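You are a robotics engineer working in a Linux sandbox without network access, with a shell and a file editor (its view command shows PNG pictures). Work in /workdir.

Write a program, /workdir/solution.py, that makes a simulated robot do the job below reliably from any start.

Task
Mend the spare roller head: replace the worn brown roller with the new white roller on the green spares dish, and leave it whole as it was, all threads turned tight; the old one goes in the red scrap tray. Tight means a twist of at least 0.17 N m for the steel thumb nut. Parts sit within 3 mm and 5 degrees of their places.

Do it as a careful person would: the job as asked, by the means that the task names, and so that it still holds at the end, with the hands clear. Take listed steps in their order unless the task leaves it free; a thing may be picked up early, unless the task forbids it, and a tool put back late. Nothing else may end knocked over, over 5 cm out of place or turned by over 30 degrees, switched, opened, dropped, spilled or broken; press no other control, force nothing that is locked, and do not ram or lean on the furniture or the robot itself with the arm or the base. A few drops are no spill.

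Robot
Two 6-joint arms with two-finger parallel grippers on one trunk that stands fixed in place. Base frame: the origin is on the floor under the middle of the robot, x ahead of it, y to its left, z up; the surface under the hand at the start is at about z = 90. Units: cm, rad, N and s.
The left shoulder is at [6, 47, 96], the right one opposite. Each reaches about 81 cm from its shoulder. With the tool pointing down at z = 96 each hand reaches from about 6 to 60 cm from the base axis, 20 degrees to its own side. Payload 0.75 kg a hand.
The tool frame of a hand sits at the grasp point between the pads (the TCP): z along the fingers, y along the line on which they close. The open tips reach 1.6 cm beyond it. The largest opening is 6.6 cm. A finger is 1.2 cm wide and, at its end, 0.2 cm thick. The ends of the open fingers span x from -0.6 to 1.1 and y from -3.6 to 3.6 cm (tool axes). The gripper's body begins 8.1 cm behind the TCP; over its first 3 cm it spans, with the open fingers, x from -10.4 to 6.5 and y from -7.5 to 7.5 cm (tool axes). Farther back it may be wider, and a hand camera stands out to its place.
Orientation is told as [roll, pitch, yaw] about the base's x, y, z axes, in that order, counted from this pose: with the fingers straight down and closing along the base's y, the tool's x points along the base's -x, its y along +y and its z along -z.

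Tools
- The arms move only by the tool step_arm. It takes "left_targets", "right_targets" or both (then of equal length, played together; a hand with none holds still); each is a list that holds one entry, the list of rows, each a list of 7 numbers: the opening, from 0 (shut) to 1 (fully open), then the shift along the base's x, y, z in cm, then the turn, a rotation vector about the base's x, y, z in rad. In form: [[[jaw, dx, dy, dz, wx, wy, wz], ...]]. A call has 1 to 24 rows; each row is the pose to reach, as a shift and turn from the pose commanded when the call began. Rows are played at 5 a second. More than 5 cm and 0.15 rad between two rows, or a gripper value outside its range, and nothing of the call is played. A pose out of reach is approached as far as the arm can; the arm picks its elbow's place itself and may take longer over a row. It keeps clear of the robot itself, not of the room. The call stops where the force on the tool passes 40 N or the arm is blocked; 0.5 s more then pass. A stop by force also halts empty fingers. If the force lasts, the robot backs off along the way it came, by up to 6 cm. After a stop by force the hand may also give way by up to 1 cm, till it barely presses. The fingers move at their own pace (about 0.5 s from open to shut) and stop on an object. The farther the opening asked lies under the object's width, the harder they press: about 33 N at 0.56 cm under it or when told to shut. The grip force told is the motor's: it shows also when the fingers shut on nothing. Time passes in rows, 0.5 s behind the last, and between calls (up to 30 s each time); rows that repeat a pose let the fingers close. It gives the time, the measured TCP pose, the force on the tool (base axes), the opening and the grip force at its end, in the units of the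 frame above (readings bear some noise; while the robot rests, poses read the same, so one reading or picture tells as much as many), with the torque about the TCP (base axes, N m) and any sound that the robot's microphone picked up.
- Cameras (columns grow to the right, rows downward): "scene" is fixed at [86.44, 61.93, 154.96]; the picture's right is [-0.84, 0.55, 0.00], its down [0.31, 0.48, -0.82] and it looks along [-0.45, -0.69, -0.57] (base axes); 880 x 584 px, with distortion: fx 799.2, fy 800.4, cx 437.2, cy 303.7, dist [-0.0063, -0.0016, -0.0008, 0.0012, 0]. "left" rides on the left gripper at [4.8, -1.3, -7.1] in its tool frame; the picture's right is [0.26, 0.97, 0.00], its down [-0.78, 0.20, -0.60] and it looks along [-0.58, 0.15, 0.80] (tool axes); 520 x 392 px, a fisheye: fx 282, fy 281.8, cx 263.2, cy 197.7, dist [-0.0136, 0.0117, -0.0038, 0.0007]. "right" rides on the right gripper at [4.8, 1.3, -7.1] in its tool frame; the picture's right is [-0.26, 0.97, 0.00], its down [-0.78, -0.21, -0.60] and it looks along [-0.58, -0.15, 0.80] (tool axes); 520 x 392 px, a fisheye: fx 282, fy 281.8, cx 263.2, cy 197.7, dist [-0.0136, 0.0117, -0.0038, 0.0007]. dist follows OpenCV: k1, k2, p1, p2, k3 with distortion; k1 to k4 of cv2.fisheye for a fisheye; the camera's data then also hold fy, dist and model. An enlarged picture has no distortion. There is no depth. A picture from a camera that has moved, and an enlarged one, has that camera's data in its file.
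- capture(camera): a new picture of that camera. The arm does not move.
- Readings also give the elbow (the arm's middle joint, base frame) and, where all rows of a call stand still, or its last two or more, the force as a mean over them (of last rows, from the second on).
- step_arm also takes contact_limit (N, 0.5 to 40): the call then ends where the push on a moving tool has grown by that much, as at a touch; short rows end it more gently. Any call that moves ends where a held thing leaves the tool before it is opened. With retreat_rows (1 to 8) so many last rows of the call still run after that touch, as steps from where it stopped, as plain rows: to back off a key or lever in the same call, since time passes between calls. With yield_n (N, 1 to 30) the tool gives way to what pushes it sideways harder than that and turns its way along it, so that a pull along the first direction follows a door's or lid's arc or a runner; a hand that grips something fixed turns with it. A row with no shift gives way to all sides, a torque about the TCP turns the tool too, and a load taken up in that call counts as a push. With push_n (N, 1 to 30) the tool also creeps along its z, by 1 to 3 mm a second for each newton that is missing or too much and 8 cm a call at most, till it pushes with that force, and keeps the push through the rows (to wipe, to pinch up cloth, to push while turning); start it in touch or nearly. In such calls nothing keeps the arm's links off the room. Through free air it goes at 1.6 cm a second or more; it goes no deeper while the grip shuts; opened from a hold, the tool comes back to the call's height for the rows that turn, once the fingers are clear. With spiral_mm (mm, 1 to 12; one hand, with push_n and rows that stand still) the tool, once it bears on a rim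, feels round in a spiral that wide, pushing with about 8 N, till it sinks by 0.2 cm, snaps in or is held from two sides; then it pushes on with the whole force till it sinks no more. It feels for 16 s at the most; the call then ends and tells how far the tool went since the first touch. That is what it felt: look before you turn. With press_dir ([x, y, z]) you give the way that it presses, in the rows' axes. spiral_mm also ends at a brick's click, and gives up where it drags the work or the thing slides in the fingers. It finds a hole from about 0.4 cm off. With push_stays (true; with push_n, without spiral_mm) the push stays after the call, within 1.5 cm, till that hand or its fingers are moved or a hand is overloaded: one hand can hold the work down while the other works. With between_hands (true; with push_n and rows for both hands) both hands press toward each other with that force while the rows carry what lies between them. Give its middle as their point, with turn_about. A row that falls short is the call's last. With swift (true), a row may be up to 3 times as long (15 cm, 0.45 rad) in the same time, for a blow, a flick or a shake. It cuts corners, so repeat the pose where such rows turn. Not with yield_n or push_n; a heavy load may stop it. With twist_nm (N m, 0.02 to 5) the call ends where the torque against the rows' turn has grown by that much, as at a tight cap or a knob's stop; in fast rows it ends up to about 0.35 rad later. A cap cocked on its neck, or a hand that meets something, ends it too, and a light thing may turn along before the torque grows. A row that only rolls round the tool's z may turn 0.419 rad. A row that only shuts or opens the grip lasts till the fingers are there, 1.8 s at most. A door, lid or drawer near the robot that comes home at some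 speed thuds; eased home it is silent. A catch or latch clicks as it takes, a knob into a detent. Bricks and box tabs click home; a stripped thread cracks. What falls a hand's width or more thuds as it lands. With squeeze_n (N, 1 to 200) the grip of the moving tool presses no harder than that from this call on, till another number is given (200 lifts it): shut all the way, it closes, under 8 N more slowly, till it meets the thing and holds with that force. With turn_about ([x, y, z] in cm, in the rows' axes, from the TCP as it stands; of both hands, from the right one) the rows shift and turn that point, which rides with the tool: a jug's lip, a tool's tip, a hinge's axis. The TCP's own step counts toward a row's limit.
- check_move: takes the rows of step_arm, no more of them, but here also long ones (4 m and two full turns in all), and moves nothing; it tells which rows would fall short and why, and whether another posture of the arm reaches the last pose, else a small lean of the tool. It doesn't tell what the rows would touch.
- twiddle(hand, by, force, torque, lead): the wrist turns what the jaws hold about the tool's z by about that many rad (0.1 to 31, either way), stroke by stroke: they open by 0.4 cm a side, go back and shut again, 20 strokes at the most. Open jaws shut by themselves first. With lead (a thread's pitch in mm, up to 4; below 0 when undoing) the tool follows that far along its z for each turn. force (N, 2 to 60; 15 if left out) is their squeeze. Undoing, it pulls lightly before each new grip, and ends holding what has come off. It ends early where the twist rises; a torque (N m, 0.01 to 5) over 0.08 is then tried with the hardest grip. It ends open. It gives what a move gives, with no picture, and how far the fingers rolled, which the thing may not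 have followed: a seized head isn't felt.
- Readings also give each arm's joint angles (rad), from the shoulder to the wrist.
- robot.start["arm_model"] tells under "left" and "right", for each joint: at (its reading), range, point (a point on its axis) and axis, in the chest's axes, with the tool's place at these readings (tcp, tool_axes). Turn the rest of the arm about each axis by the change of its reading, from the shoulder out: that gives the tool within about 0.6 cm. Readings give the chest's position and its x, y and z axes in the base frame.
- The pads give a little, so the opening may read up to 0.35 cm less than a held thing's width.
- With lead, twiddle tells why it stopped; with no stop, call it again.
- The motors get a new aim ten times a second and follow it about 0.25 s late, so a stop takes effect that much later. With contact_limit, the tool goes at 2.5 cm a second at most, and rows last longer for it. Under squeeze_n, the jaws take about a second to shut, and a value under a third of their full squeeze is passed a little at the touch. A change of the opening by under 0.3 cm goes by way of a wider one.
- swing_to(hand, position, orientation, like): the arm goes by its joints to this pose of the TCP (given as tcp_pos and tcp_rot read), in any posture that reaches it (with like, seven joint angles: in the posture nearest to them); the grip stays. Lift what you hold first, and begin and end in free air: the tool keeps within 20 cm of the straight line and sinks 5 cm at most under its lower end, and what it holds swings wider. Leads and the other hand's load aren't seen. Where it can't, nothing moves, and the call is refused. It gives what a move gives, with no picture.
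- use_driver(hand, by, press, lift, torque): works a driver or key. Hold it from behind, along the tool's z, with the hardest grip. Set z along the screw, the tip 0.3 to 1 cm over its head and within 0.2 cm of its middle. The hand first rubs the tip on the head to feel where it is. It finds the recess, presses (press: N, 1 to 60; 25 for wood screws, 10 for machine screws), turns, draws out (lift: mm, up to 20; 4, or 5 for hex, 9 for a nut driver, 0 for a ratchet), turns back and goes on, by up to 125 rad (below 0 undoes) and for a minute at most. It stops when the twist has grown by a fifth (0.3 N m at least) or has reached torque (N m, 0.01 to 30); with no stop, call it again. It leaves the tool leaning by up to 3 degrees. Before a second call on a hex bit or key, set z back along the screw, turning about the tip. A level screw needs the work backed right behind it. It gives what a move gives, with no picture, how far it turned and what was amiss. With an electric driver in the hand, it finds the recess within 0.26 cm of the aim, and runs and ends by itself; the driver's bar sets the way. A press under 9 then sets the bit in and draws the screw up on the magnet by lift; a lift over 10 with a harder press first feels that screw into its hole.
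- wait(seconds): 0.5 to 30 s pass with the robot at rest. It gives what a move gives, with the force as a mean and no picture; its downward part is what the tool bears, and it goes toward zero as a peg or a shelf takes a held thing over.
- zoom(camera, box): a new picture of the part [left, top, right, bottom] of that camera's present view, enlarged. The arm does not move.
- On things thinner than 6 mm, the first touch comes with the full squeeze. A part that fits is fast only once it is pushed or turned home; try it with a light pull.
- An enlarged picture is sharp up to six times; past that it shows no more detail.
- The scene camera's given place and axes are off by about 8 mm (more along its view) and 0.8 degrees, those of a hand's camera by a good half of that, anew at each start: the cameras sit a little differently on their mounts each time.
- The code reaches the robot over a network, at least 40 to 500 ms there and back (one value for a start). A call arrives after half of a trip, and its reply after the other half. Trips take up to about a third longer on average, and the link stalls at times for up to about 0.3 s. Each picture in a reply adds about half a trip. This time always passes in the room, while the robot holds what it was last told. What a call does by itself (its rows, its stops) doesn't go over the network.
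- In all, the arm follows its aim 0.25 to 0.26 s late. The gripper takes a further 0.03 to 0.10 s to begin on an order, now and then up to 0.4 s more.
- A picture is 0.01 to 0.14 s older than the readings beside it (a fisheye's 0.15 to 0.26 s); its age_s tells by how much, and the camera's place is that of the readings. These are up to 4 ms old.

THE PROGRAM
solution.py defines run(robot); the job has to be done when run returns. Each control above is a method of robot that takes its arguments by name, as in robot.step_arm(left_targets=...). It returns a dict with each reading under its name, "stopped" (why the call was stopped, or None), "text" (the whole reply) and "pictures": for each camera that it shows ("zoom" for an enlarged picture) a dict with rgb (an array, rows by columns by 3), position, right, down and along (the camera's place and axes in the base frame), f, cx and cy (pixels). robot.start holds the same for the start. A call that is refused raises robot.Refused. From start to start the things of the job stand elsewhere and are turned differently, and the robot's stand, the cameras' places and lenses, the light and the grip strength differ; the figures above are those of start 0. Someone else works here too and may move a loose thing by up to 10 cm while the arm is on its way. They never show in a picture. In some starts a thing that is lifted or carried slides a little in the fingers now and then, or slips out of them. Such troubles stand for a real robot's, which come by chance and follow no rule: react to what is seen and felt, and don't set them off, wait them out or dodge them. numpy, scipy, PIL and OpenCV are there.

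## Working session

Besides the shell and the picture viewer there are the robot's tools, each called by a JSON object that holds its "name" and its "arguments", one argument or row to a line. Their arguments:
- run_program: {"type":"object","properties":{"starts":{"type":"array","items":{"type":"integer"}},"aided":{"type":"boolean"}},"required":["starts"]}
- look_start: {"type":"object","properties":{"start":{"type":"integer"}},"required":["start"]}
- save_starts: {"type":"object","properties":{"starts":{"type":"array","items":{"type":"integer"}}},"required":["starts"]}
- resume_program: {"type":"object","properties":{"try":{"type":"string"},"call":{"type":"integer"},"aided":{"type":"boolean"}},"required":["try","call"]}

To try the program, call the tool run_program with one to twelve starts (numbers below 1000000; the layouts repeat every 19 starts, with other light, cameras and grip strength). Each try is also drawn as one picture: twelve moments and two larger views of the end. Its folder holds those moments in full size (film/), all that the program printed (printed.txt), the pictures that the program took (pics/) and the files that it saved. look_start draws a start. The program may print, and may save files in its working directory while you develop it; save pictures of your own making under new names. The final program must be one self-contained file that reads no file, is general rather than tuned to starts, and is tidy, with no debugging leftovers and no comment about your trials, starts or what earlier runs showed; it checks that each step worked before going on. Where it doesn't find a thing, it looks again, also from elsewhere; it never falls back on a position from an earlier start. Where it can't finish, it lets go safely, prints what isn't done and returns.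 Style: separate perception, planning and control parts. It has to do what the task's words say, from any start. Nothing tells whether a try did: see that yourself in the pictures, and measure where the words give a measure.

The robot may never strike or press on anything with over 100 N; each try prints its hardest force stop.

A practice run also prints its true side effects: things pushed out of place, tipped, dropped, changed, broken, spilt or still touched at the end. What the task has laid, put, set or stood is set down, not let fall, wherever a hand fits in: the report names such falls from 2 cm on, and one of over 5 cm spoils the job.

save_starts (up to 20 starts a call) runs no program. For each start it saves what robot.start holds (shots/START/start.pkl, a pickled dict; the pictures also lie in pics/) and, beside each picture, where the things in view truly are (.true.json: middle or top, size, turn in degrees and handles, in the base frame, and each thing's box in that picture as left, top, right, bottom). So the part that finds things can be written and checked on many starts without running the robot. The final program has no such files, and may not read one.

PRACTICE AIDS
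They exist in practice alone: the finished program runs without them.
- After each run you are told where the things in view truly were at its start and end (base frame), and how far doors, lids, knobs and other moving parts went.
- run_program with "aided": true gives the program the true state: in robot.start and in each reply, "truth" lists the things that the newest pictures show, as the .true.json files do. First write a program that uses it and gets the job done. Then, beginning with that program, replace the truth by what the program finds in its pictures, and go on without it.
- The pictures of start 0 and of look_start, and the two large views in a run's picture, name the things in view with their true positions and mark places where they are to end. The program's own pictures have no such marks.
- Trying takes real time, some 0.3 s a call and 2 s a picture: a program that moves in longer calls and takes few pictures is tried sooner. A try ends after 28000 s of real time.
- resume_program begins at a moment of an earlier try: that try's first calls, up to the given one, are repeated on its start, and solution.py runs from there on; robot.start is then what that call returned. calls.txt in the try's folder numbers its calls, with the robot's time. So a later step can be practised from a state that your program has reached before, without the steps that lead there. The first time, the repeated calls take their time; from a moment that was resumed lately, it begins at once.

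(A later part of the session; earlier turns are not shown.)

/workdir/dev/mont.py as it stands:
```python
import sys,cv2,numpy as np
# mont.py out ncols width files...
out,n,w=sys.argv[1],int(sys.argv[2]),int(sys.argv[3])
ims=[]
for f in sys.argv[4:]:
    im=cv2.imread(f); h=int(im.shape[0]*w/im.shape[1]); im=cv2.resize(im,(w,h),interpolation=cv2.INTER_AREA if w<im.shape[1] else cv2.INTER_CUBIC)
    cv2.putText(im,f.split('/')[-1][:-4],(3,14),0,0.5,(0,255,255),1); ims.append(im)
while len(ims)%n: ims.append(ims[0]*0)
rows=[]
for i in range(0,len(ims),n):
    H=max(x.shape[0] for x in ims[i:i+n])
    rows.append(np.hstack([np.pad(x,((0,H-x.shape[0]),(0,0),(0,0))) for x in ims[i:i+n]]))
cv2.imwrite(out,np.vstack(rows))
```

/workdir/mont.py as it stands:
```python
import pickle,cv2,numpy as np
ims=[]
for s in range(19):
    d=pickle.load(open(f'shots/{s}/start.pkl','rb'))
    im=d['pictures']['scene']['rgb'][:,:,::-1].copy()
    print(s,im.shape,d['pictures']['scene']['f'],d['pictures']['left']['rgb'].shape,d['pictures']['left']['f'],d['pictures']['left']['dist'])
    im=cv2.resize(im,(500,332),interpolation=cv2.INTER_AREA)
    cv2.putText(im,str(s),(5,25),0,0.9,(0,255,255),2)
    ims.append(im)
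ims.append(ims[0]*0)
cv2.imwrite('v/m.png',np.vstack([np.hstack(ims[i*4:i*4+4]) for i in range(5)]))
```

```bash
cd /workdir; P=runs/042_start80/pics; python dev/mont.py /tmp/s80.png 3 520 $P/274_left.png $P/275_zoom.png $P/277_zoom.png $P/283_zoom.png $P/290_left.png $P/292_left.png; cat dev/m60_hand.py
```

```text
# ======================================================================================
# Control: one hand's work with the parts
# ======================================================================================

NUT_PITCH, THREAD_LENGTH, NUT_LOOSE = 0.1, 0.6, 0.45
WRIST_RANGE = 2.8
STROKE_RISE = NUT_PITCH * WRIST_RANGE / np.pi
LIGHT_SQUEEZE = 14
SEATING_TWIST = 0.12
TIGHT_READING = 0.25  # the 0.17 N m asked for, and the wrist's friction
AMPLE_READING = 0.3  # with room for the reading's noise as well


class Hand:
    def __init__(self, link, side, scene):
        self.arm, self.scene = Arm(link, side), scene
        self.eye = Eye(self.arm, scene)
        self.resting = False

    # ---- moving and looking ----

    def go(self, target):
        """Go to a pose without touching anything; a load is carried low."""
        arm, scene, self.resting = self.arm, self.scene, False
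        if not arm.aim_known:
            if arm.tool[2, 3] < SAFE_Z:
                arm.travel(overhead(arm, arm.tool), pace=1.5, free=False)
            arm.swing(arm.aim)
        error = pose_error(target, arm.tool)
        if np.linalg.norm(error[:2]) < 1.5 and np.linalg.norm(error[3:]) < 0.5:
            arm.travel(target)
        elif arm.load and not scene.head_lost and abs(twist_to(arm, target)) < MOST_TWIST:
            arm.travel(*low_route(arm, scene, target), pace=2.5)
        else:
            arm.travel(*high_route(arm, target))
        self.check_load()

    def check_load(self):
        if self.arm.has_lost_load():
            raise Setback(f"the {self.arm.load.name} slipped out of the fingers")

    def check_hold(self):
        if not self.eye.sight_load():
            raise Setback(f"the {self.arm.load.name} does not sit well in the fingers")

    def open_if_empty(self):
        arm = self.arm
        if arm.has_lost_load():
            arm.load.lost, arm.load.place, arm.load = True, self.load_place(), None
        if not arm.load and arm.jaw == 0:
            arm.release(opening_for(arm.opening))

    def rest(self):
        arm = self.arm
        if not self.resting:
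            if arm.tool[2, 3] < SAFE_Z + 5:
                self.go(within_reach(arm, raised(arm.tool, SAFE_Z + 6 - arm.tool[2, 3])))
            arm.swing(rest_pose(arm))
            self.resting = True

    def look_from(self, target):
        if not self.arm.load:
            self.arm.jaw = FULL_OPENING
        self.go(off_wall(target, self.scene.site()))

    def look_at_head(self, yaw=0.0):
        """Go where the camera sees the whole head."""
        middle = apply(self.scene.head, UP * BLOCK_TOP)
        self.look_from(viewpoint(self.arm, middle, 13, 3.5, 0.6 * bearing(self.arm, middle) + yaw))

    def calibrate(self):
        """Find out how the camera sits on the hand, and then how the arm's readings err."""
        arm, fits = self.arm, []
        side = self.scene.head[:3, 3] * (1, 0, 1) + (2, 0.55 * arm.shoulder[1], 0)
        self.look_from(viewpoint(arm, side, 22, yaw=0.0))
        for target in backdrops(arm, self.eye.view()):
            self.look_from(target)
            fits.append(self.eye.sight_fingers())
            say('mount', arm.side, fits[-1].support, as_vector(inverse(arm.mount) @ fits[-1].place))
            if fits[-1].support > 0.92:
                break
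        if not fits or best_fit(fits).support < 0.75:
            raise Setback(f"the {arm.side} camera does not make out the fingers")
        arm.mount = best_fit(fits).place
        for yaw in (0.4, 0.0):
            self.look_at_head(yaw)
            self.eye.sight_head()

    # ---- taking and putting ----

    def hover_over(self, part, goals, above):
        """Go above a part and take a close look at it; return the tool's pose to grip it in."""
        arm, scene = self.arm, self.scene
        for _ in range(4):
            expected, hold = scene.place_of(part), plan_hold(arm, scene, part, goals)
            arm.jaw = opening_for(grip_of(part, expected)[1])
            self.go(within_reach(arm, drawn_back(expected @ inverse(hold), above)))
            if part.seated:
                self.eye.sight_head()
            elif not self.eye.sight_part(part):
                raise Setback(f"the {part.name} is not where it was")
            change = pose_error(scene.place_of(part), expected)
            if goals and abs(tilt_of(scene.place_of(part)) - tilt_of(expected)) > 0.4:
                raise Setback(f"the {part.name} has toppled")
            if np.linalg.norm(change[:3]) < 0.7 and np.linalg.norm(change[3:]) < 0.2:
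                return scene.place_of(part) @ inverse(hold)
        raise Setback(f"the {part.name} does not lie still")

    def take(self, part, goals=()):
        """Pick a part up, in a way that suits one of some goals."""
        arm, scene = self.arm, self.scene
        above = part.height + 0.8 + part.radius / 3 * (not scene.stands(part))
        target = self.hover_over(part, goals, above)
        part.failed_grips.append(target)
        arm.settle(within_reach(arm, drawn_back(target, above - 0.4), LEAST_ELBOW), across=0.3, height=0.8, tries=2)
        scene.head_touched |= part.seated
        arm.travel(target, pace=1.0)
        arm.settle(target, across=0.15)
        self.grip(part)
        if not self.lift(part):
            raise Setback(f"the {part.name} does not lift")
        part.failed_grips.clear()

    def grip(self, part):
        arm = self.arm
        arm.shut()
        say('   gripped', part.name, arm.opening, arm.value('grasp_force'))
        if abs(arm.opening - grip_of(part, self.scene.place_of(part))[1] + 0.1) > 0.3:
            part.lost = True
            raise Setback(f"the fingers missed the {part.name}")

    def lift(self, part):
        """Raise the gripped part clear of its pins or stud; if it is held back, let go and tell so."""
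        arm, start, place = self.arm, self.arm.tool, self.scene.place_of(part)
        rise, was_seated = BENCH_Z + part.entry_z + 0.8 - place[2, 3] if part.seated else 1.0, part.seated
        arm.load, arm.hold, arm.held_width = part, inverse(start) @ place, arm.opening
        part.seated, part.place, part.misses = False, None, []
        if isinstance(part, Cover):
            arm.hold[1, 3] = 0
        asked = risen = 0.0
        while risen < rise - 0.4:
            asked = min(asked + 1.4, max(rise + 0.3, asked + 0.5))
            arm.travel(within_reach(arm, raised(start, asked), LEAST_ELBOW), pace=0.5, free=False)
            say('   lifted', (arm.tool - start)[:3, 3], 'of %.2f' % rise, arm.value('contact_force'), arm.opening)
            self.check_load()
            risen = arm.tool[2, 3] - start[2, 3]
            if asked - risen > (0.7 if arm.value("contact_force")[2] < -12 else 1.8):
                arm.travel(start, pace=0.5, free=False)
                arm.load, part.seated, part.place = None, was_seated, place
                arm.release(opening_for(arm.opening))
                return False
        part.rise = 0.0
        self.check_hold()
        return True

    def load_place(self):
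        return self.arm.tool @ self.arm.hold

    def choose(self, goals):
        """The place, of some goals, that suits the way the load is held."""
        arm = self.arm
        return plan_release(arm, self.scene.obstacles(arm.load), arm.load, arm.hold, opening_for(arm.opening), goals)[1]

    def tool_for(self, place, height=0.0):
        """The tool's pose that holds the load at some height above a place."""
        return within_reach(self.arm, raised(place, height) @ inverse(self.arm.hold), LEAST_ELBOW)

    def bear_down(self):
        """Lower the load until it stands on something."""
        for _ in range(7):
            went = self.arm.press(self.arm.hold[:3, 3], 0.6)
            say('   went %.2f' % went)
            self.check_load()
            if went < 0.2:
                return
        raise Setback(f"nothing bears the {self.arm.load.name}")

    def let_go(self):
        arm, part, seen = self.arm, self.arm.load, self.load_place()
        arm.load, part.place = None, levelled(seen) if tilt_of(seen) < 0.6 else seen
        arm.release(min(arm.opening + 1.3, FULL_OPENING))
        arm.travel(within_reach(arm, raised(arm.tool, part.height + 1.0)), pace=1.0)

    def bring_over(self, point, height):
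        """Carry the load to some height above a point; return the pose that it is to have on that point."""
        part = self.arm.load
        place = self.choose(rest_goals(self.arm, part, point, part.tilts + part.loose_tilts))
        self.go(self.tool_for(place, height))
        return place

    def set_down(self, place):
        arm, part = self.arm, self.arm.load
        self.eye.sight_load()
        arm.travel(self.tool_for(place, 0.3), pace=0.8)
        self.bear_down()
        say('   down', pose_error(self.load_place(), place))
        if self.load_place()[2, 3] > place[2, 3] + 0.7:
            self.scene.bare &= distance_to(place[:3, 3]) > 2
            raise Setback(f"something is under the {part.name}")
        self.let_go()
        if not self.eye.sight_part(part):
            raise Setback(f"the {part.name} did not stay where it was put")

    def park(self, spot=None):
        """Put the load down on a free place of the bench: the one given, or one nearby."""
        arm, part = self.arm, self.arm.load
        spot = parking_spot(arm, self.scene) if spot is None else spot
        place = self.bring_over(spot, CARRY_HEIGHT)
        if self.eye.vivid_share(spot, part.radius + 1.0) > 0.2:
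            raise Setback(f"the place for the {part.name} is taken")
        self.set_down(place)

    def put_in_tray(self):
        floor = apply(self.scene.tray, UP * TRAY_FLOOR)
        place = self.bring_over(floor, 3.6)
        if self.eye.vivid_share(floor, 3.0) < 0.75:
            raise Setback("the scrap tray is not where it was")
        self.set_down(place)

    def slip_on(self):
        """Find the pins or studs with the load's holes."""
        arm, scene, part = self.arm, self.scene, self.arm.load
        on_head = inverse(scene.head) @ raised(self.choose(seat_goals(scene, part)), part.entry_z - part.seat_z)
        for attempt in range(6):
            if attempt % 2 == 0:
                self.go(self.tool_for(scene.head @ on_head, 1.2))
                self.eye.sight_head()
                self.check_hold()
            entry, point = scene.head @ on_head, arm.hold[:3, 3]
            scene.head_touched = True
            arm.settle(self.tool_for(entry, 0.3), point, across=0.08, height=0.15, yaw=0.008)
            say('   hover', as_vector(inverse(entry) @ self.load_place()))
            arm.feel_around(point, entry[:3, 3] - UP * 0.4, 0.3 + 0.04 * attempt)
            say('   felt ', as_vector(inverse(entry) @ self.load_place()))
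            self.check_load()
            if self.load_place()[2, 3] < entry[2, 3] - 0.2:
                return
            arm.steer(arm.fine_change(UP * 0.4, point), free=False)
        raise Setback(f"the {part.name} does not go on")

    def gap(self):
        return self.load_place()[2, 3] - BENCH_Z - self.arm.load.seat_z

    def fit_on(self):
        """Put the load on its pins or studs, and all the way down."""
        arm, part = self.arm, self.arm.load
        self.slip_on()
        for _ in range(5):
            point, gap = arm.hold[:3, 3], self.gap()
            say('   gap %.2f' % gap, arm.value('contact_force'))
            if gap < 0.15:
                break
            arm.travel(raised(arm.tool, -min(gap, 1.0)), pace=0.4, free=False)
            if self.gap() > max(gap - 0.4, 0.15):
                arm.feel_around(point, apply(arm.tool, point) - UP * 0.5, 0.35)
        self.bear_down()
        self.eye.sight_load()
        say('   gap %.2f' % self.gap())
        if self.gap() > 0.3:
            raise Setback(f"the {part.name} does not go all the way down")
        self.let_go()
        part.seated = True

    # ---- thumb nuts ----

    def nut_pose(self, nut, higher=0.0):
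        """The tool on a nut's axis, leaning no more than the arm needs."""
        seat = (self.scene.head @ nut.seat)[:3, 3]
        lean = lean_for(self.arm, seat + UP * (nut.entry_z - nut.seat_z + nut.top_grip[0] + PAD[2]), NUT_ELBOW)
        return hand_pose(self.arm, seat + UP * (nut.rise + nut.top_grip[0] + 0.5 * lean + higher), lean, PAD)

    def look_at_nut(self, nut):
        self.arm.jaw = opening_for(nut.top_grip[1])
        self.go(within_reach(self.arm, self.nut_pose(nut, 2.3)))
        if not self.eye.sight_seat(nut):
            nut.seated, nut.lost, nut.place = False, True, self.scene.head @ nut.seat
            raise Setback("a thumb nut is not on its stud")

    def reach_for_nut(self, nut):
        self.arm.settle(within_reach(self.arm, self.nut_pose(nut, 1.9), LEAST_ELBOW), across=0.3, height=0.8, tries=2)
        self.scene.head_touched = True
        self.arm.travel(self.nut_pose(nut), pace=1.0)
        self.arm.settle(self.nut_pose(nut), across=0.15)

    def as_rolled(self, target):
        """A pose turned about the pads' middle to where the wrist is rolled now."""
        return target @ pose(PAD) @ upright(0, 0, 0, yaw_of(inverse(target) @ self.arm.tool)) @ pose(-PAD)

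    def wind_back(self, nut, wrist):
        """Open, and roll the wrist to an angle while the tool comes back onto the nut's axis."""
        arm, target = self.arm, self.nut_pose(nut)
        rest, command = arm.aim_for(np.zeros(6)), arm.command_for(arm.correction(self.as_rolled(target), PAD))
        aims = [rest] * 3 + course(rest, arm.reading_at(command), 2.0) + arm.rolled(command, wrist - arm.joints[5])
        arm.move(aims, [arm.jaw] + [4.4] * (len(aims) - 1))
        arm.settle(self.as_rolled(target), across=0.2, height=0.22, yaw=1.0, tries=3)

    def stroke(self, nut, angle, bias, squeeze, twist=None, step=ROLL_STEP):
        """Grip a nut and roll the wrist, pulling up by `bias`; tell whether the twist rose to the one given."""
        arm = self.arm
        command = arm.command_for(np.zeros(6)) + arm.fine_change(UP * bias)
        aims = arm.rolled(command, angle, step)
        arm.move([arm.aim, arm.reading_at(command)], [0.0, 0.0], squeeze_n=squeeze)
        if abs(arm.opening - nut.top_grip[1]) > 0.4:
            raise Setback("the fingers missed a thumb nut")
        before, limit = arm.joints[5], {"twist_nm": twist} if twist else {}
        say('   grip', pose_error(arm.tool @ pose(PAD), self.nut_pose(nut) @ pose(PAD))[:3], arm.opening, arm.value('torque'))
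        stopped = arm.send(aims, **limit)
        say('   stroke %.2f' % (arm.joints[5] - before), pose_error(arm.tool @ pose(PAD), self.nut_pose(nut) @ pose(PAD))[:3], arm.opening, arm.value('contact_force'), arm.value('torque'), stopped and stopped[:100])
        travel = NUT_PITCH * (arm.joints[5] - before) / (2 * np.pi)
        nut.rise, nut.undone = np.clip(np.array([nut.rise, nut.undone]) + travel, 0, THREAD_LENGTH)
        if stopped and not (twist and "torque" in stopped):
            raise Setback(f"the {arm.side} arm was {stopped}")
        return bool(stopped)

    def lift_nut(self, nut):
        if abs(self.arm.joints[5]) > 0.5:
            self.wind_back(nut, 0.0)
        self.grip(nut)
        return self.lift(nut)

    def unscrew(self, nut):
        """Undo a nut until it lifts off its stud: with the hardest grip while it resists, else fast and lightly."""
        self.look_at_nut(nut)
        self.reach_for_nut(nut)
        if nut.rise > NUT_LOOSE and self.lift_nut(nut):
            return
        strokes, resists = (THREAD_LENGTH - max(nut.rise - 0.2, 0)) / STROKE_RISE, True
        for _ in range(16):
            self.wind_back(nut, -WRIST_RANGE)
            if resists:
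                self.stroke(nut, 0.6, 0.0, FULL_SQUEEZE)
            last, bias = strokes <= 0, 0.1 if nut.rise < 0.35 else -0.2
            angle = (0 if last else WRIST_RANGE) - self.arm.joints[5]
            resists = self.stroke(nut, angle, bias, LIGHT_SQUEEZE, SEATING_TWIST)
            strokes -= not resists
            if (last or (resists and nut.rise > NUT_LOOSE)) and self.lift_nut(nut):
                return
        raise Setback("a thumb nut does not come off")

    def start_thread(self):
        """Put the nut in the fingers on its stud and give it its first turn."""
        arm, nut = self.arm, self.arm.load
        self.slip_on()
        arm.press(arm.hold[:3, 3], 0.4)
        say('   on stud %.2f' % self.gap())
        arm.load, nut.seated, nut.rise, nut.undone = None, True, THREAD_LENGTH, THREAD_LENGTH
        self.stroke(nut, -WRIST_RANGE - arm.joints[5], -0.6, LIGHT_SQUEEZE)
        self.wind_back(nut, 0.0)

    def run_down(self, nut):
        """Turn a nut until it resists, at first fast and lightly, then slowly and firmly; tell whether it does."""
        self.look_at_nut(nut)
        self.reach_for_nut(nut)
        while min(nut.undone, nut.rise + 0.15) > 2 * STROKE_RISE:
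            self.wind_back(nut, WRIST_RANGE)
            if self.stroke(nut, -2 * WRIST_RANGE, -0.2, LIGHT_SQUEEZE, SEATING_TWIST):
                break
        for _ in range(6):
            self.wind_back(nut, 1.75)
            resists = self.stroke(nut, -3.5, -0.1, FULL_SQUEEZE, SEATING_TWIST, 0.148)
            if resists:
                break
        self.wind_back(nut, 0.0)
        return resists

    def tighten(self, nut):
        """Give a seated nut short turns with the hardest grip until it is tight; return the twist that was read.

        The twist rises and falls as the pads slip over the nut's ridges, so the turns differ in length.
        """
        arm, nut.rise, twist = self.arm, 0.0, 0.0
        self.reach_for_nut(nut)
        for angle in (0.39, 0.26, 0.52, 0.13, 0.33):
            self.stroke(nut, -angle, 0.0, FULL_SQUEEZE, step=0.1)
            twist = max(twist, -arm.value("torque") @ arm.tool[:3, 2])
            say('   twist %.3f' % twist)
            self.wind_back(nut, 0.0)
            if twist > AMPLE_READING:
                break
        if twist < TIGHT_READING:
            raise Setback("a thumb nut does not get tight")
        return twist
```

View /tmp/s80.png

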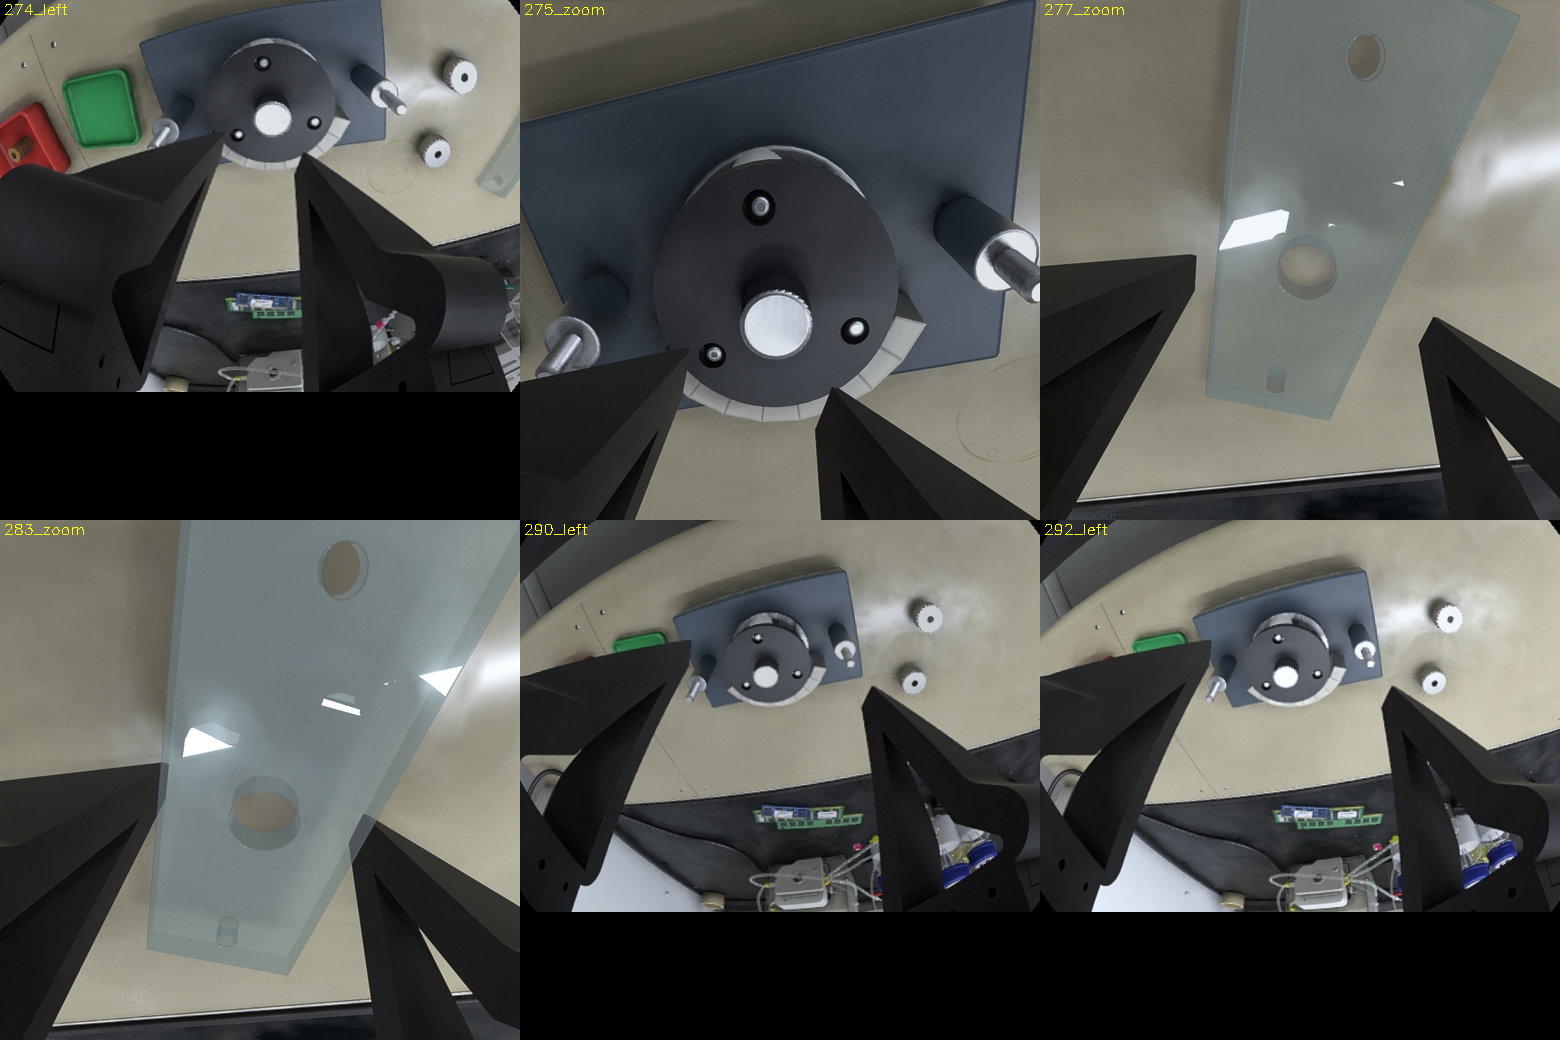

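```bash
cd /workdir; cat dev/m50_arm.py
```

```text
# ======================================================================================
# Control: one arm, with its calibration and a servo that allows for joint friction
# ======================================================================================

SHOULDER, ELBOW = 1, 2
FINE_JOINTS = [1, 3, 4, 5]
MOST_ROWS, ROLL_STEP = 24, 0.41
FULL_SQUEEZE = 200


class Setback(Exception):
    """A step did not work as planned."""


class NotFound(Setback):
    """A thing was sought everywhere in vain."""

    def __init__(self, name):
        super().__init__(f"the {name} is nowhere to be seen")


class Kinematics:
    def __init__(self, model, chest):
        self.moving = [i for i, (low, high) in enumerate(model["range"]) if high > low]
        self.home = np.array(model["at"])[self.moving]
        self.limits = np.array(model["range"])[self.moving]
        self.points = apply(chest, np.array(model["point"])[self.moving])
        self.axes = unit(np.array(model["axis"])[self.moving] @ chest[:3, :3].T)
        self.tool = chest @ pose(model["tcp"], Rotation.from_matrix(np.transpose(model["tool_axes"])).as_matrix())
        self.shoulder = self.points[SHOULDER]
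        self.hand_length = np.linalg.norm(self.tool[:3, 3] - self.points[4])
        self.span = (np.linalg.norm(self.points[ELBOW] - self.shoulder)
                     + np.linalg.norm(self.points[4] - self.points[ELBOW]))

    def forward(self, joints):
        """The tool's pose and its Jacobian."""
        moved, points, axes = np.eye(4), [], []
        for point, axis, rotation in zip(self.points, self.axes, turn(self.axes * (joints - self.home)[:, None])):
            points.append(apply(moved, point))
            axes.append(moved[:3, :3] @ axis)
            moved = moved @ pose(point - rotation @ point, rotation)
        tool = moved @ self.tool
        return tool, np.c_[np.cross(axes, tool[:3, 3] - np.array(points)), axes].T

    def solve(self, target, joints, rounds=30):
        """Joint angles near the given ones that bring the tool to a pose, or as close as they can."""
        scale = np.array([1, 1, 1, 20, 20, 20.0])
        for _ in range(rounds):
            tool, jacobian = self.forward(joints)
            error, jacobian = pose_error(target, tool) * scale, jacobian * scale[:, None]
            if np.abs(error).max() < 1e-3:
                break
            step = np.linalg.solve(jacobian.T @ jacobian + 0.1 * np.eye(6), jacobian.T @ error)
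            joints = (joints + step / max(1, np.abs(step).max() / 0.3)).clip(*self.limits.T)
        return joints


class Calibration:
    """Where the tool truly is for a reading: joint offsets, a shift of the base and of the tool."""

    SPREAD = np.r_[0.01, 0.01, 0.01, 0.04, 0.04, 0.04, 1.0, 1.0, 0.4, 0.005, 0.005, 0.02,
                   0.05, 0.05, 0.08, 0.003, 0.003, 0.003]
    NOISE = np.diag(np.r_[[0.03] * 3, [0.002] * 3] ** 2)

    def __init__(self, kinematics):
        self.kinematics = kinematics
        self.state, self.covariance, self.lessons = np.zeros(18), np.diag(self.SPREAD ** 2), 0

    def correct(self, joints, reading, state=None):
        state = self.state if state is None else state
        bent = self.kinematics.forward(joints + state[:6])[0] @ inverse(self.kinematics.forward(joints)[0])
        return nudge(state[6:12]) @ bent @ reading @ nudge(state[12:])

    def slope(self, joints, reading):
        back = inverse(self.correct(joints, reading))
        return np.array([as_vector(back @ self.correct(joints, reading, self.state + 1e-5 * axis)) * 1e5
                         for axis in np.eye(18)]).T

    def learn(self, joints, reading, seen, covariance):
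        self.covariance = self.covariance + np.diag((0.03 * self.SPREAD) ** 2)
        slope = self.slope(joints, reading)
        gain = self.covariance @ slope.T @ np.linalg.inv(slope @ self.covariance @ slope.T + covariance + self.NOISE)
        self.state = self.state + gain @ as_vector(inverse(self.correct(joints, reading)) @ seen)
        self.covariance = (np.eye(18) - gain @ slope) @ self.covariance
        self.lessons += 1


class Link:
    """The robot, and its latest readings."""

    def __init__(self, robot):
        self.robot, self.readings = robot, robot.start

    def call(self, name, **arguments):
        try:
            reply = getattr(self.robot, name)(**arguments)
        except self.robot.Refused as refusal:
            raise Setback(f"{name} was refused: {refusal}") from refusal
        if "left_tcp_pos" in reply:
            self.readings = reply
        return reply


class Friction:
    """A joint moves once its command leads it by `sag` plus or minus `play`; both are learnt on the way."""

    NOISE = np.array([0.0015, 0.002, 0.001, 0.0015, 0.002, 0.004])
    STRETCH_NOISE = np.array([0, 0.0009, 0.0018, 0, 0.0009, 0])
    DRIFT = np.array([0.002, 0.015, 0.015, 0.002, 0.004, 0.002])
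    MOST_SAG = np.array([0.01, 0.04, 0.03, 0.01, 0.02, 0.01])

    def __init__(self):
        self.sag, self.play = np.zeros(6), np.array([0.0045, 0.012, 0.009, 0.0015, 0.002, 0.002])
        self.covariance = np.array([np.diag(spread) ** 2 for spread in zip(self.DRIFT + 0.003, 0.4 * self.play)])

    def lead(self, direction):
        return self.sag + direction * self.play

    def learn(self, lead, moved, direction, elbow):
        noise = self.NOISE + self.STRETCH_NOISE / np.sin(elbow / 2)
        self.covariance[:, 0, 0] += self.DRIFT ** 2 * (np.abs(moved[1:5]).sum() + 0.002)
        for joint in np.flatnonzero((moved * direction > 0.004) & (np.abs(direction) > 0.9)):
            slope, covariance = np.array([1, direction[joint]]), self.covariance[joint]
            gain = covariance @ slope / (slope @ covariance @ slope + noise[joint] ** 2)
            step = gain * np.clip((lead - self.lead(direction))[joint], -0.02, 0.02)
            self.sag[joint] += step[0]
            self.play[joint] = max(self.play[joint] + step[1], 0.0005)
            self.covariance[joint] = covariance - np.outer(gain, slope) @ covariance
        slack = self.play + 2 * noise
        self.sag = self.sag.clip(lead - slack, lead + slack).clip(-self.MOST_SAG, self.MOST_SAG)


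class Arm:
    """`aim` is the commanded pose, `reading` the measured one and `tool` the calibrated one.

    `mount` is the tool's pose in its camera's frame; `hold` is the pose of the `load` in the tool's frame.
    """

    def __init__(self, link, side):
        start = link.robot.start
        self.link, self.side = link, side
        chest = pose(start["chest position"], np.transpose(start["chest axes"]))
        self.kinematics = Kinematics(start["arm_model"][side], chest)
        self.calibration, self.friction = Calibration(self.kinematics), Friction()
        self.aim, self.aim_known, self.jaw = self.reading, False, FULL_OPENING
        self.lens = Picture(start["pictures"][side])
        self.mount = inverse(self.lens.place) @ self.reading
        self.load = self.hold = self.held_width = None

    def value(self, name):
        return np.array(self.link.readings[f"{self.side}_{name}"], float)

    @property
    def joints(self):
        return self.value("joint angles")[self.kinematics.moving]

    @property
    def reading(self):
        return pose(self.value("tcp_pos"), Rotation.from_euler("xyz", self.value("tcp_rot")).as_matrix() @ TOOL_DOWN)

    @property
    def opening(self):
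        return float(self.value("gripper_width"))

    @property
    def tool(self):
        return self.calibration.correct(self.joints, self.reading)

    @property
    def camera(self):
        return self.tool @ inverse(self.mount)

    @property
    def shoulder(self):
        return apply(nudge(self.calibration.state[6:12]), self.kinematics.shoulder)

    def has_lost_load(self):
        return self.load is not None and self.opening < self.held_width - 0.7

    def reading_at(self, joints):
        return self.kinematics.forward(joints)[0] @ inverse(self.kinematics.forward(self.joints)[0]) @ self.reading

    def joints_at(self, reading, near=None):
        model = reading @ inverse(self.reading) @ self.kinematics.forward(self.joints)[0]
        return self.kinematics.solve(model, self.joints if near is None else near)

    def joints_for(self, target, near=None):
        """The joint angles, as they would read, at which the tool truly has a pose."""
        joints = self.joints if near is None else near
        for _ in range(3):
            reading = self.reading_at(joints)
            joints = self.joints_at(target @ inverse(self.calibration.correct(joints, reading)) @ reading, joints)
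        return joints

    def follow(self, start, target, joints):
        """The joint angles at the end of a straight way, from those at its start."""
        for step in course(start, target, 10, 0.5):
            joints = self.joints_for(step, joints)
        error = pose_error(target, self.calibration.correct(joints, self.reading_at(joints)))
        if np.linalg.norm(error[:3]) > 2 or np.linalg.norm(error[3:]) > 0.2:
            raise Setback(f"the {self.side} arm cannot reach its aim")
        return joints

    def capture(self, contrast=1.0):
        return Picture(self.link.call("capture", camera=self.side)["pictures"][self.side], contrast)

    def zoom(self, point, radius, contrast=1.0):
        """An enlarged picture of a ball around a point, which is given in the camera's frame."""
        lens = self.lens
        half = np.clip(lens.focal[0] * radius / np.linalg.norm(point), 45, 150)
        middle = lens.project(np.asarray(point)).clip(half, np.array([lens.width, lens.height]) - half)
        box = [int(v) for v in (*(middle - half), *(middle + half))]
        return Picture(self.link.call("zoom", camera=self.side, box=box)["pictures"]["zoom"], contrast)

    def swing(self, target):
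        """Go by the joints to a pose as read, which also makes the commanded pose known."""
        angles = Rotation.from_matrix(target[:3, :3] @ TOOL_DOWN).as_euler("xyz")
        self.link.call("swing_to", hand=self.side, position=target[:3, 3].tolist(), orientation=angles.tolist(),
                       like=self.value("joint angles").tolist())
        self.aim, self.aim_known = target, True

    def send(self, aims, jaws=None, **options):
        """Play commanded poses as rows; tell why the call was stopped, if it was."""
        jaws = [self.jaw] * len(aims) if jaws is None else jaws
        rows = [[min(jaw / FULL_OPENING, 1.0), *pose_error(aim, self.aim).tolist()] for jaw, aim in zip(jaws, aims)]
        for before, row in zip(rows, rows[1:]):
            if np.linalg.norm(np.subtract(row[4:], before[4:])) > np.pi:
                row[4:] = (row[4:] - 2 * np.pi * unit(np.array(row[4:]))).tolist()
        lead = pose_error(self.aim, self.reading)
        stopped = self.link.call("step_arm", **{f"{self.side}_targets": [rows]}, **options)["stopped"]
        self.aim, self.jaw = aims[-1], jaws[-1]
        behind = pose_error(self.aim, self.reading)
        if not stopped and (np.linalg.norm(behind[:3]) > 5 or np.linalg.norm(behind[3:]) > 0.3):
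            stopped = "held up short of its aim"
        if stopped:
            self.aim, self.aim_known = shifted(self.reading, lead), False
        return stopped

    def move(self, aims, jaws=None, **options):
        """Like `send`, for rows that nothing should stop."""
        stopped = self.send(aims, jaws, **options)
        if stopped:
            raise Setback(f"the {self.side} arm was {stopped}")

    def shut(self):
        self.move([self.aim], [0.0], squeeze_n=FULL_SQUEEZE)

    def release(self, opening):
        """Take the strain off the joints, then open."""
        rest = self.aim_for(np.zeros(6))
        self.send([rest] * 3, [self.jaw, self.jaw, opening])

    def travel(self, *targets, pace=3.5, free=True):
        """Go straight from pose to pose at `pace` cm a row; `free` tells that nothing is touched on the way."""
        aims, goal = [self.aim], self.joints
        for start, target in zip((self.tool, *targets), targets):
            before, goal = goal, self.follow(start, target, goal)
            way = pose_error(self.reading_at(goal), self.reading_at(before))
            direction = np.tanh(np.linalg.lstsq(self.kinematics.forward(goal)[1], way, rcond=None)[0] / 0.008)
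            end = self.reading_at(goal + self.friction.lead(direction))
            aims += [*course(aims[-1], end, pace), end]
        for first in range(1, len(aims), MOST_ROWS):
            self.move(aims[first:first + MOST_ROWS])
        if free:
            self.learn_friction(before, direction)

    def learn_friction(self, before, direction):
        self.friction.learn(self.joints_at(self.aim) - self.joints, self.joints - before, direction, self.joints[ELBOW])

    def command_for(self, change):
        """The command that turns some joints by small angles, and leaves the others in the middle of their play."""
        return self.joints + change + self.friction.lead(np.tanh(change / 0.003))

    def aim_for(self, change):
        return self.reading_at(self.command_for(change))

    def steer(self, change, free=True):
        before, end = self.joints, self.aim_for(change)
        # The robot ignores an aim that is very close to the last one; a slight roll makes it count.
        self.move(course(self.aim, end, 0.7, 0.1)[:-1] + [end @ upright(0, 0, 0, 0.015), end])
        if free:
            self.learn_friction(before, np.tanh(change / 0.003))

    def fine_change(self, shift, point=PAD, yaw=0.0):
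        """The turn of shoulder and wrist alone that shifts a point of the tool and yaws it."""
        tool, jacobian = self.kinematics.forward(self.joints)
        jacobian[:3] += np.cross(jacobian[3:].T, tool[:3, :3] @ point).T
        change = np.zeros(6)
        change[FINE_JOINTS] = np.linalg.solve(jacobian[np.ix_([0, 1, 2, 5], FINE_JOINTS)], [*shift, yaw])
        return change

    def correction(self, target, point):
        """The turn of the joints towards a pose. Small errors are left to shoulder and wrist: the rest stay stuck."""
        error = pose_error(target @ pose(point), self.tool @ pose(point))
        if np.linalg.norm(error[:2]) > 0.4 or np.linalg.norm(error[3:5]) > 0.025:
            return self.joints_for(target) - self.joints
        return self.fine_change(0.8 * error[:3] * (1, 1, abs(error[2]) > 0.07), point, error[5])

    def settle(self, target, point=PAD, across=0.12, height=0.12, yaw=0.03, tries=5):
        """Bring a point of the tool to where a pose puts it."""
        for attempt in range(tries + 1):
            error = pose_error(target @ pose(point), self.tool @ pose(point))
            left = np.abs([np.linalg.norm(error[:2]), error[2], np.linalg.norm(error[3:5]), error[5]])
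            say('      s',error[:3],np.degrees(error[3:]),'j2 %.2f'%self.joints[2],self.friction.sag[1:3]*1e3,self.friction.play[1:3]*1e3)
            if left[:2].max() > (1.5 if attempt else 3.0):
                raise Setback(f"the {self.side} arm does not get to its aim")
            if attempt == tries or (left < (across, height, 0.035, yaw)).all():
                return
            self.steer(self.correction(target, point))

    def press(self, point, depth):
        """Command a point of the tool down by `depth`; return how far it went."""
        before = apply(self.tool, point)[2]
        self.steer(self.fine_change(-UP * depth, point), free=False)
        return before - apply(self.tool, point)[2]

    def feel_around(self, point, goal, radius):
        """Press a point of the tool towards a goal below it while the wrist draws a spiral around that goal."""
        base = self.joints + self.friction.lead(np.eye(6)[SHOULDER])
        shift = goal - apply(self.tool, point)
        share = np.sqrt(np.arange(1, 17) / 16)
        turns = radius * share * np.exp(5j * np.pi * share)
        offsets = np.r_[0, 0, turns, turns[-1] * np.array([0.6j, -0.4, -0.2j, 0])]
        shifts = [shift * (1, 1, 0.5)] + [shift + (z.real, z.imag, 0) for z in offsets]
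        self.move([self.reading_at(base + self.fine_change(step, point)) for step in shifts])

    def rolled(self, command, angle, step=ROLL_STEP):
        """Aims that roll the wrist on from commanded joint angles, anticlockwise from above, about the pads."""
        count = int(abs(angle) / step) + 1
        start, aims = apply(self.reading_at(command), PAD), []
        for k in range(1, count + 1):
            joints = command + np.eye(6)[5] * angle * k / count
            drift = apply(self.reading_at(joints), PAD) - start
            aims.append(self.reading_at(joints - self.fine_change(drift)))
        return aims
```

```bash
cd /workdir; grep -n -i -E "say\(|truth|open\(|pickle|np\.load|np\.save|imread|imwrite|TODO|debug|trial|run 0|start [0-9]|time\.sleep|environ" solution.py; echo ---; grep -n "print(" solution.py; echo ---; grep -n "#" solution.py | grep -v "=====" | cut -c1-170; echo ---; sed -n 1,30p solution.py; awk 'length>120' solution.py | wc -l
```

```text
---
2242:                print(f"Setback: {setback}.")
2270:                    print(f"Taking the {hand.arm.side} hand away: {setback}")
2457:        print(f"A thumb nut is tight: the wrist read a twist of {twist:.2f} N m.")
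2464:    print("Not done: " + "; ".join(undone) if undone else "The roller head is mended.")
---
21:# Geometry. Lengths are in cm, angles in rad; a pose is a 4 x 4 matrix.
120:# Shapes: solids that yield their edges, block sight lines and tell how far off they are
252:# The things of the job. Each has its origin in the middle of its underside, z up.
253:# The head's x points at its raceway, its y along the line of the two studs.
264:PAD = np.array([0.35, 0, 1.2])  # the middle of the finger pads, in the tool's frame
421:    undone = 0.0  # how far it has been screwed up its stud, by the count of the wrist's turns
454:# Perception: pictures, and fitting a shape's edges to them
722:# Perception: the bench as seen from above, and the search for things on it
953:# Perception: what is known of the scene, and how a hand's camera keeps it up to date
1175:# Planning: from where to look, which hand takes a part and how, and where it is put
1181:LOOKOUTS = (22, 0.0), (14, -1.3), (14, 1.3)  # distance and yaw, for one search after the other
1489:# Control: one arm, with its calibration and a servo that allows for joint friction
1766:        # The robot ignores an aim that is very close to the last one; a slight roll makes it count.
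1825:# Control: one hand's work with the parts
1833:TIGHT_READING = 0.25  # the 0.17 N m asked for, and the wrist's friction
1834:AMPLE_READING = 0.3  # with room for the reading's noise as well
1843:    # ---- moving and looking ----
1911:    # ---- taking and putting ----
2078:    # ---- thumb nuts ----
2196:# Control: the job. Each step goes on from what is known, so it can be repeated after a setback.
2272:    # ---- choosing a hand ----
2296:    # ---- finding things ----
2380:    # ---- moving parts ----
---
"""Mend the roller head: swap its worn brown roller for the new white one, and leave it whole and tight.

The thumb nuts, the cover and the rotor plate are taken off and parked on the bench, the worn roller is set down
in the scrap tray, the new one goes on its pin, and the head is put together again in reverse order.

Perception fits the edges of the parts' shapes to the pictures of the hand cameras; each sight of the head also
calibrates the arm. Planning chooses viewpoints, hands, grips, routes and parking places. Control moves the arms,
checks each step, and after a setback looks for what has slipped or been moved and goes on from there.
"""

from functools import partial
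from itertools import chain

import cv2
import numpy as np
from scipy.linalg import block_diag
from scipy.spatial import ConvexHull
from scipy.spatial.transform import Rotation

# ======================================================================================
# Geometry. Lengths are in cm, angles in rad; a pose is a 4 x 4 matrix.
# ======================================================================================

UP = np.array([0.0, 0.0, 1.0])
TOOL_DOWN = np.diag([-1.0, 1.0, -1.0])


def turn(vector):
    return Rotation.from_rotvec(vector).as_matrix()

0
```

```bash
cd /workdir; python - <<'E'
import json,glob,os
for d in sorted(glob.glob('shots/*'),key=lambda s:int(os.path.basename(s)) if os.path.basename(s).isdigit() else -1)[:45]:
    f=glob.glob(d+'/**/*scene*.true.json',recursive=True)
    if not f: continue
    t=json.load(open(f[0]))
    items=t if isinstance(t,list) else t.get('things',t)
    out=[]
    for it in (items if isinstance(items,list) else [dict(v,name=k) for k,v in items.items()]):
        n=it.get('name','')
        if 'new' in n or 'dish' in n: out.append((n,it.get('middle') or it.get('top')))
    print(os.path.basename(d),out)
E
```

```text
0 [('green spares dish', None)]
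1 [('green spares dish', None)]
2 [('green spares dish', None)]
3 [('green spares dish', None)]
4 [('green spares dish', None)]
5 [('green spares dish', None)]
6 [('green spares dish', None)]
7 [('green spares dish', None)]
8 [('green spares dish', None)]
9 [('green spares dish', None)]
10 [('green spares dish', None)]
11 [('green spares dish', None)]
12 [('green spares dish', None)]
13 [('green spares dish', None)]
14 [('green spares dish', None)]
15 [('green spares dish', None)]
16 [('green spares dish', None)]
17 []
18 [('green spares dish', None)]
200 [('green spares dish', None)]
201 [('green spares dish', None)]
202 [('green spares dish', None)]
203 [('green spares dish', None)]
204 [('green spares dish', None)]
205 [('green spares dish', None)]
206 [('green spares dish', None)]
207 [('green spares dish', None)]
208 [('green spares dish', None)]
209 [('green spares dish', None)]
210 [('green spares dish', None)]
211 [('green spares dish', None)]
212 [('green spares dish', None)]
213 [('green spares dish', None)]
214 [('green spares dish', None)]
215 [('green spares dish', None)]
216 [('green spares dish', None)]
217 [('green spares dish', None)]
218 [('green spares dish', None)]
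219 [('green spares dish', None)]
```

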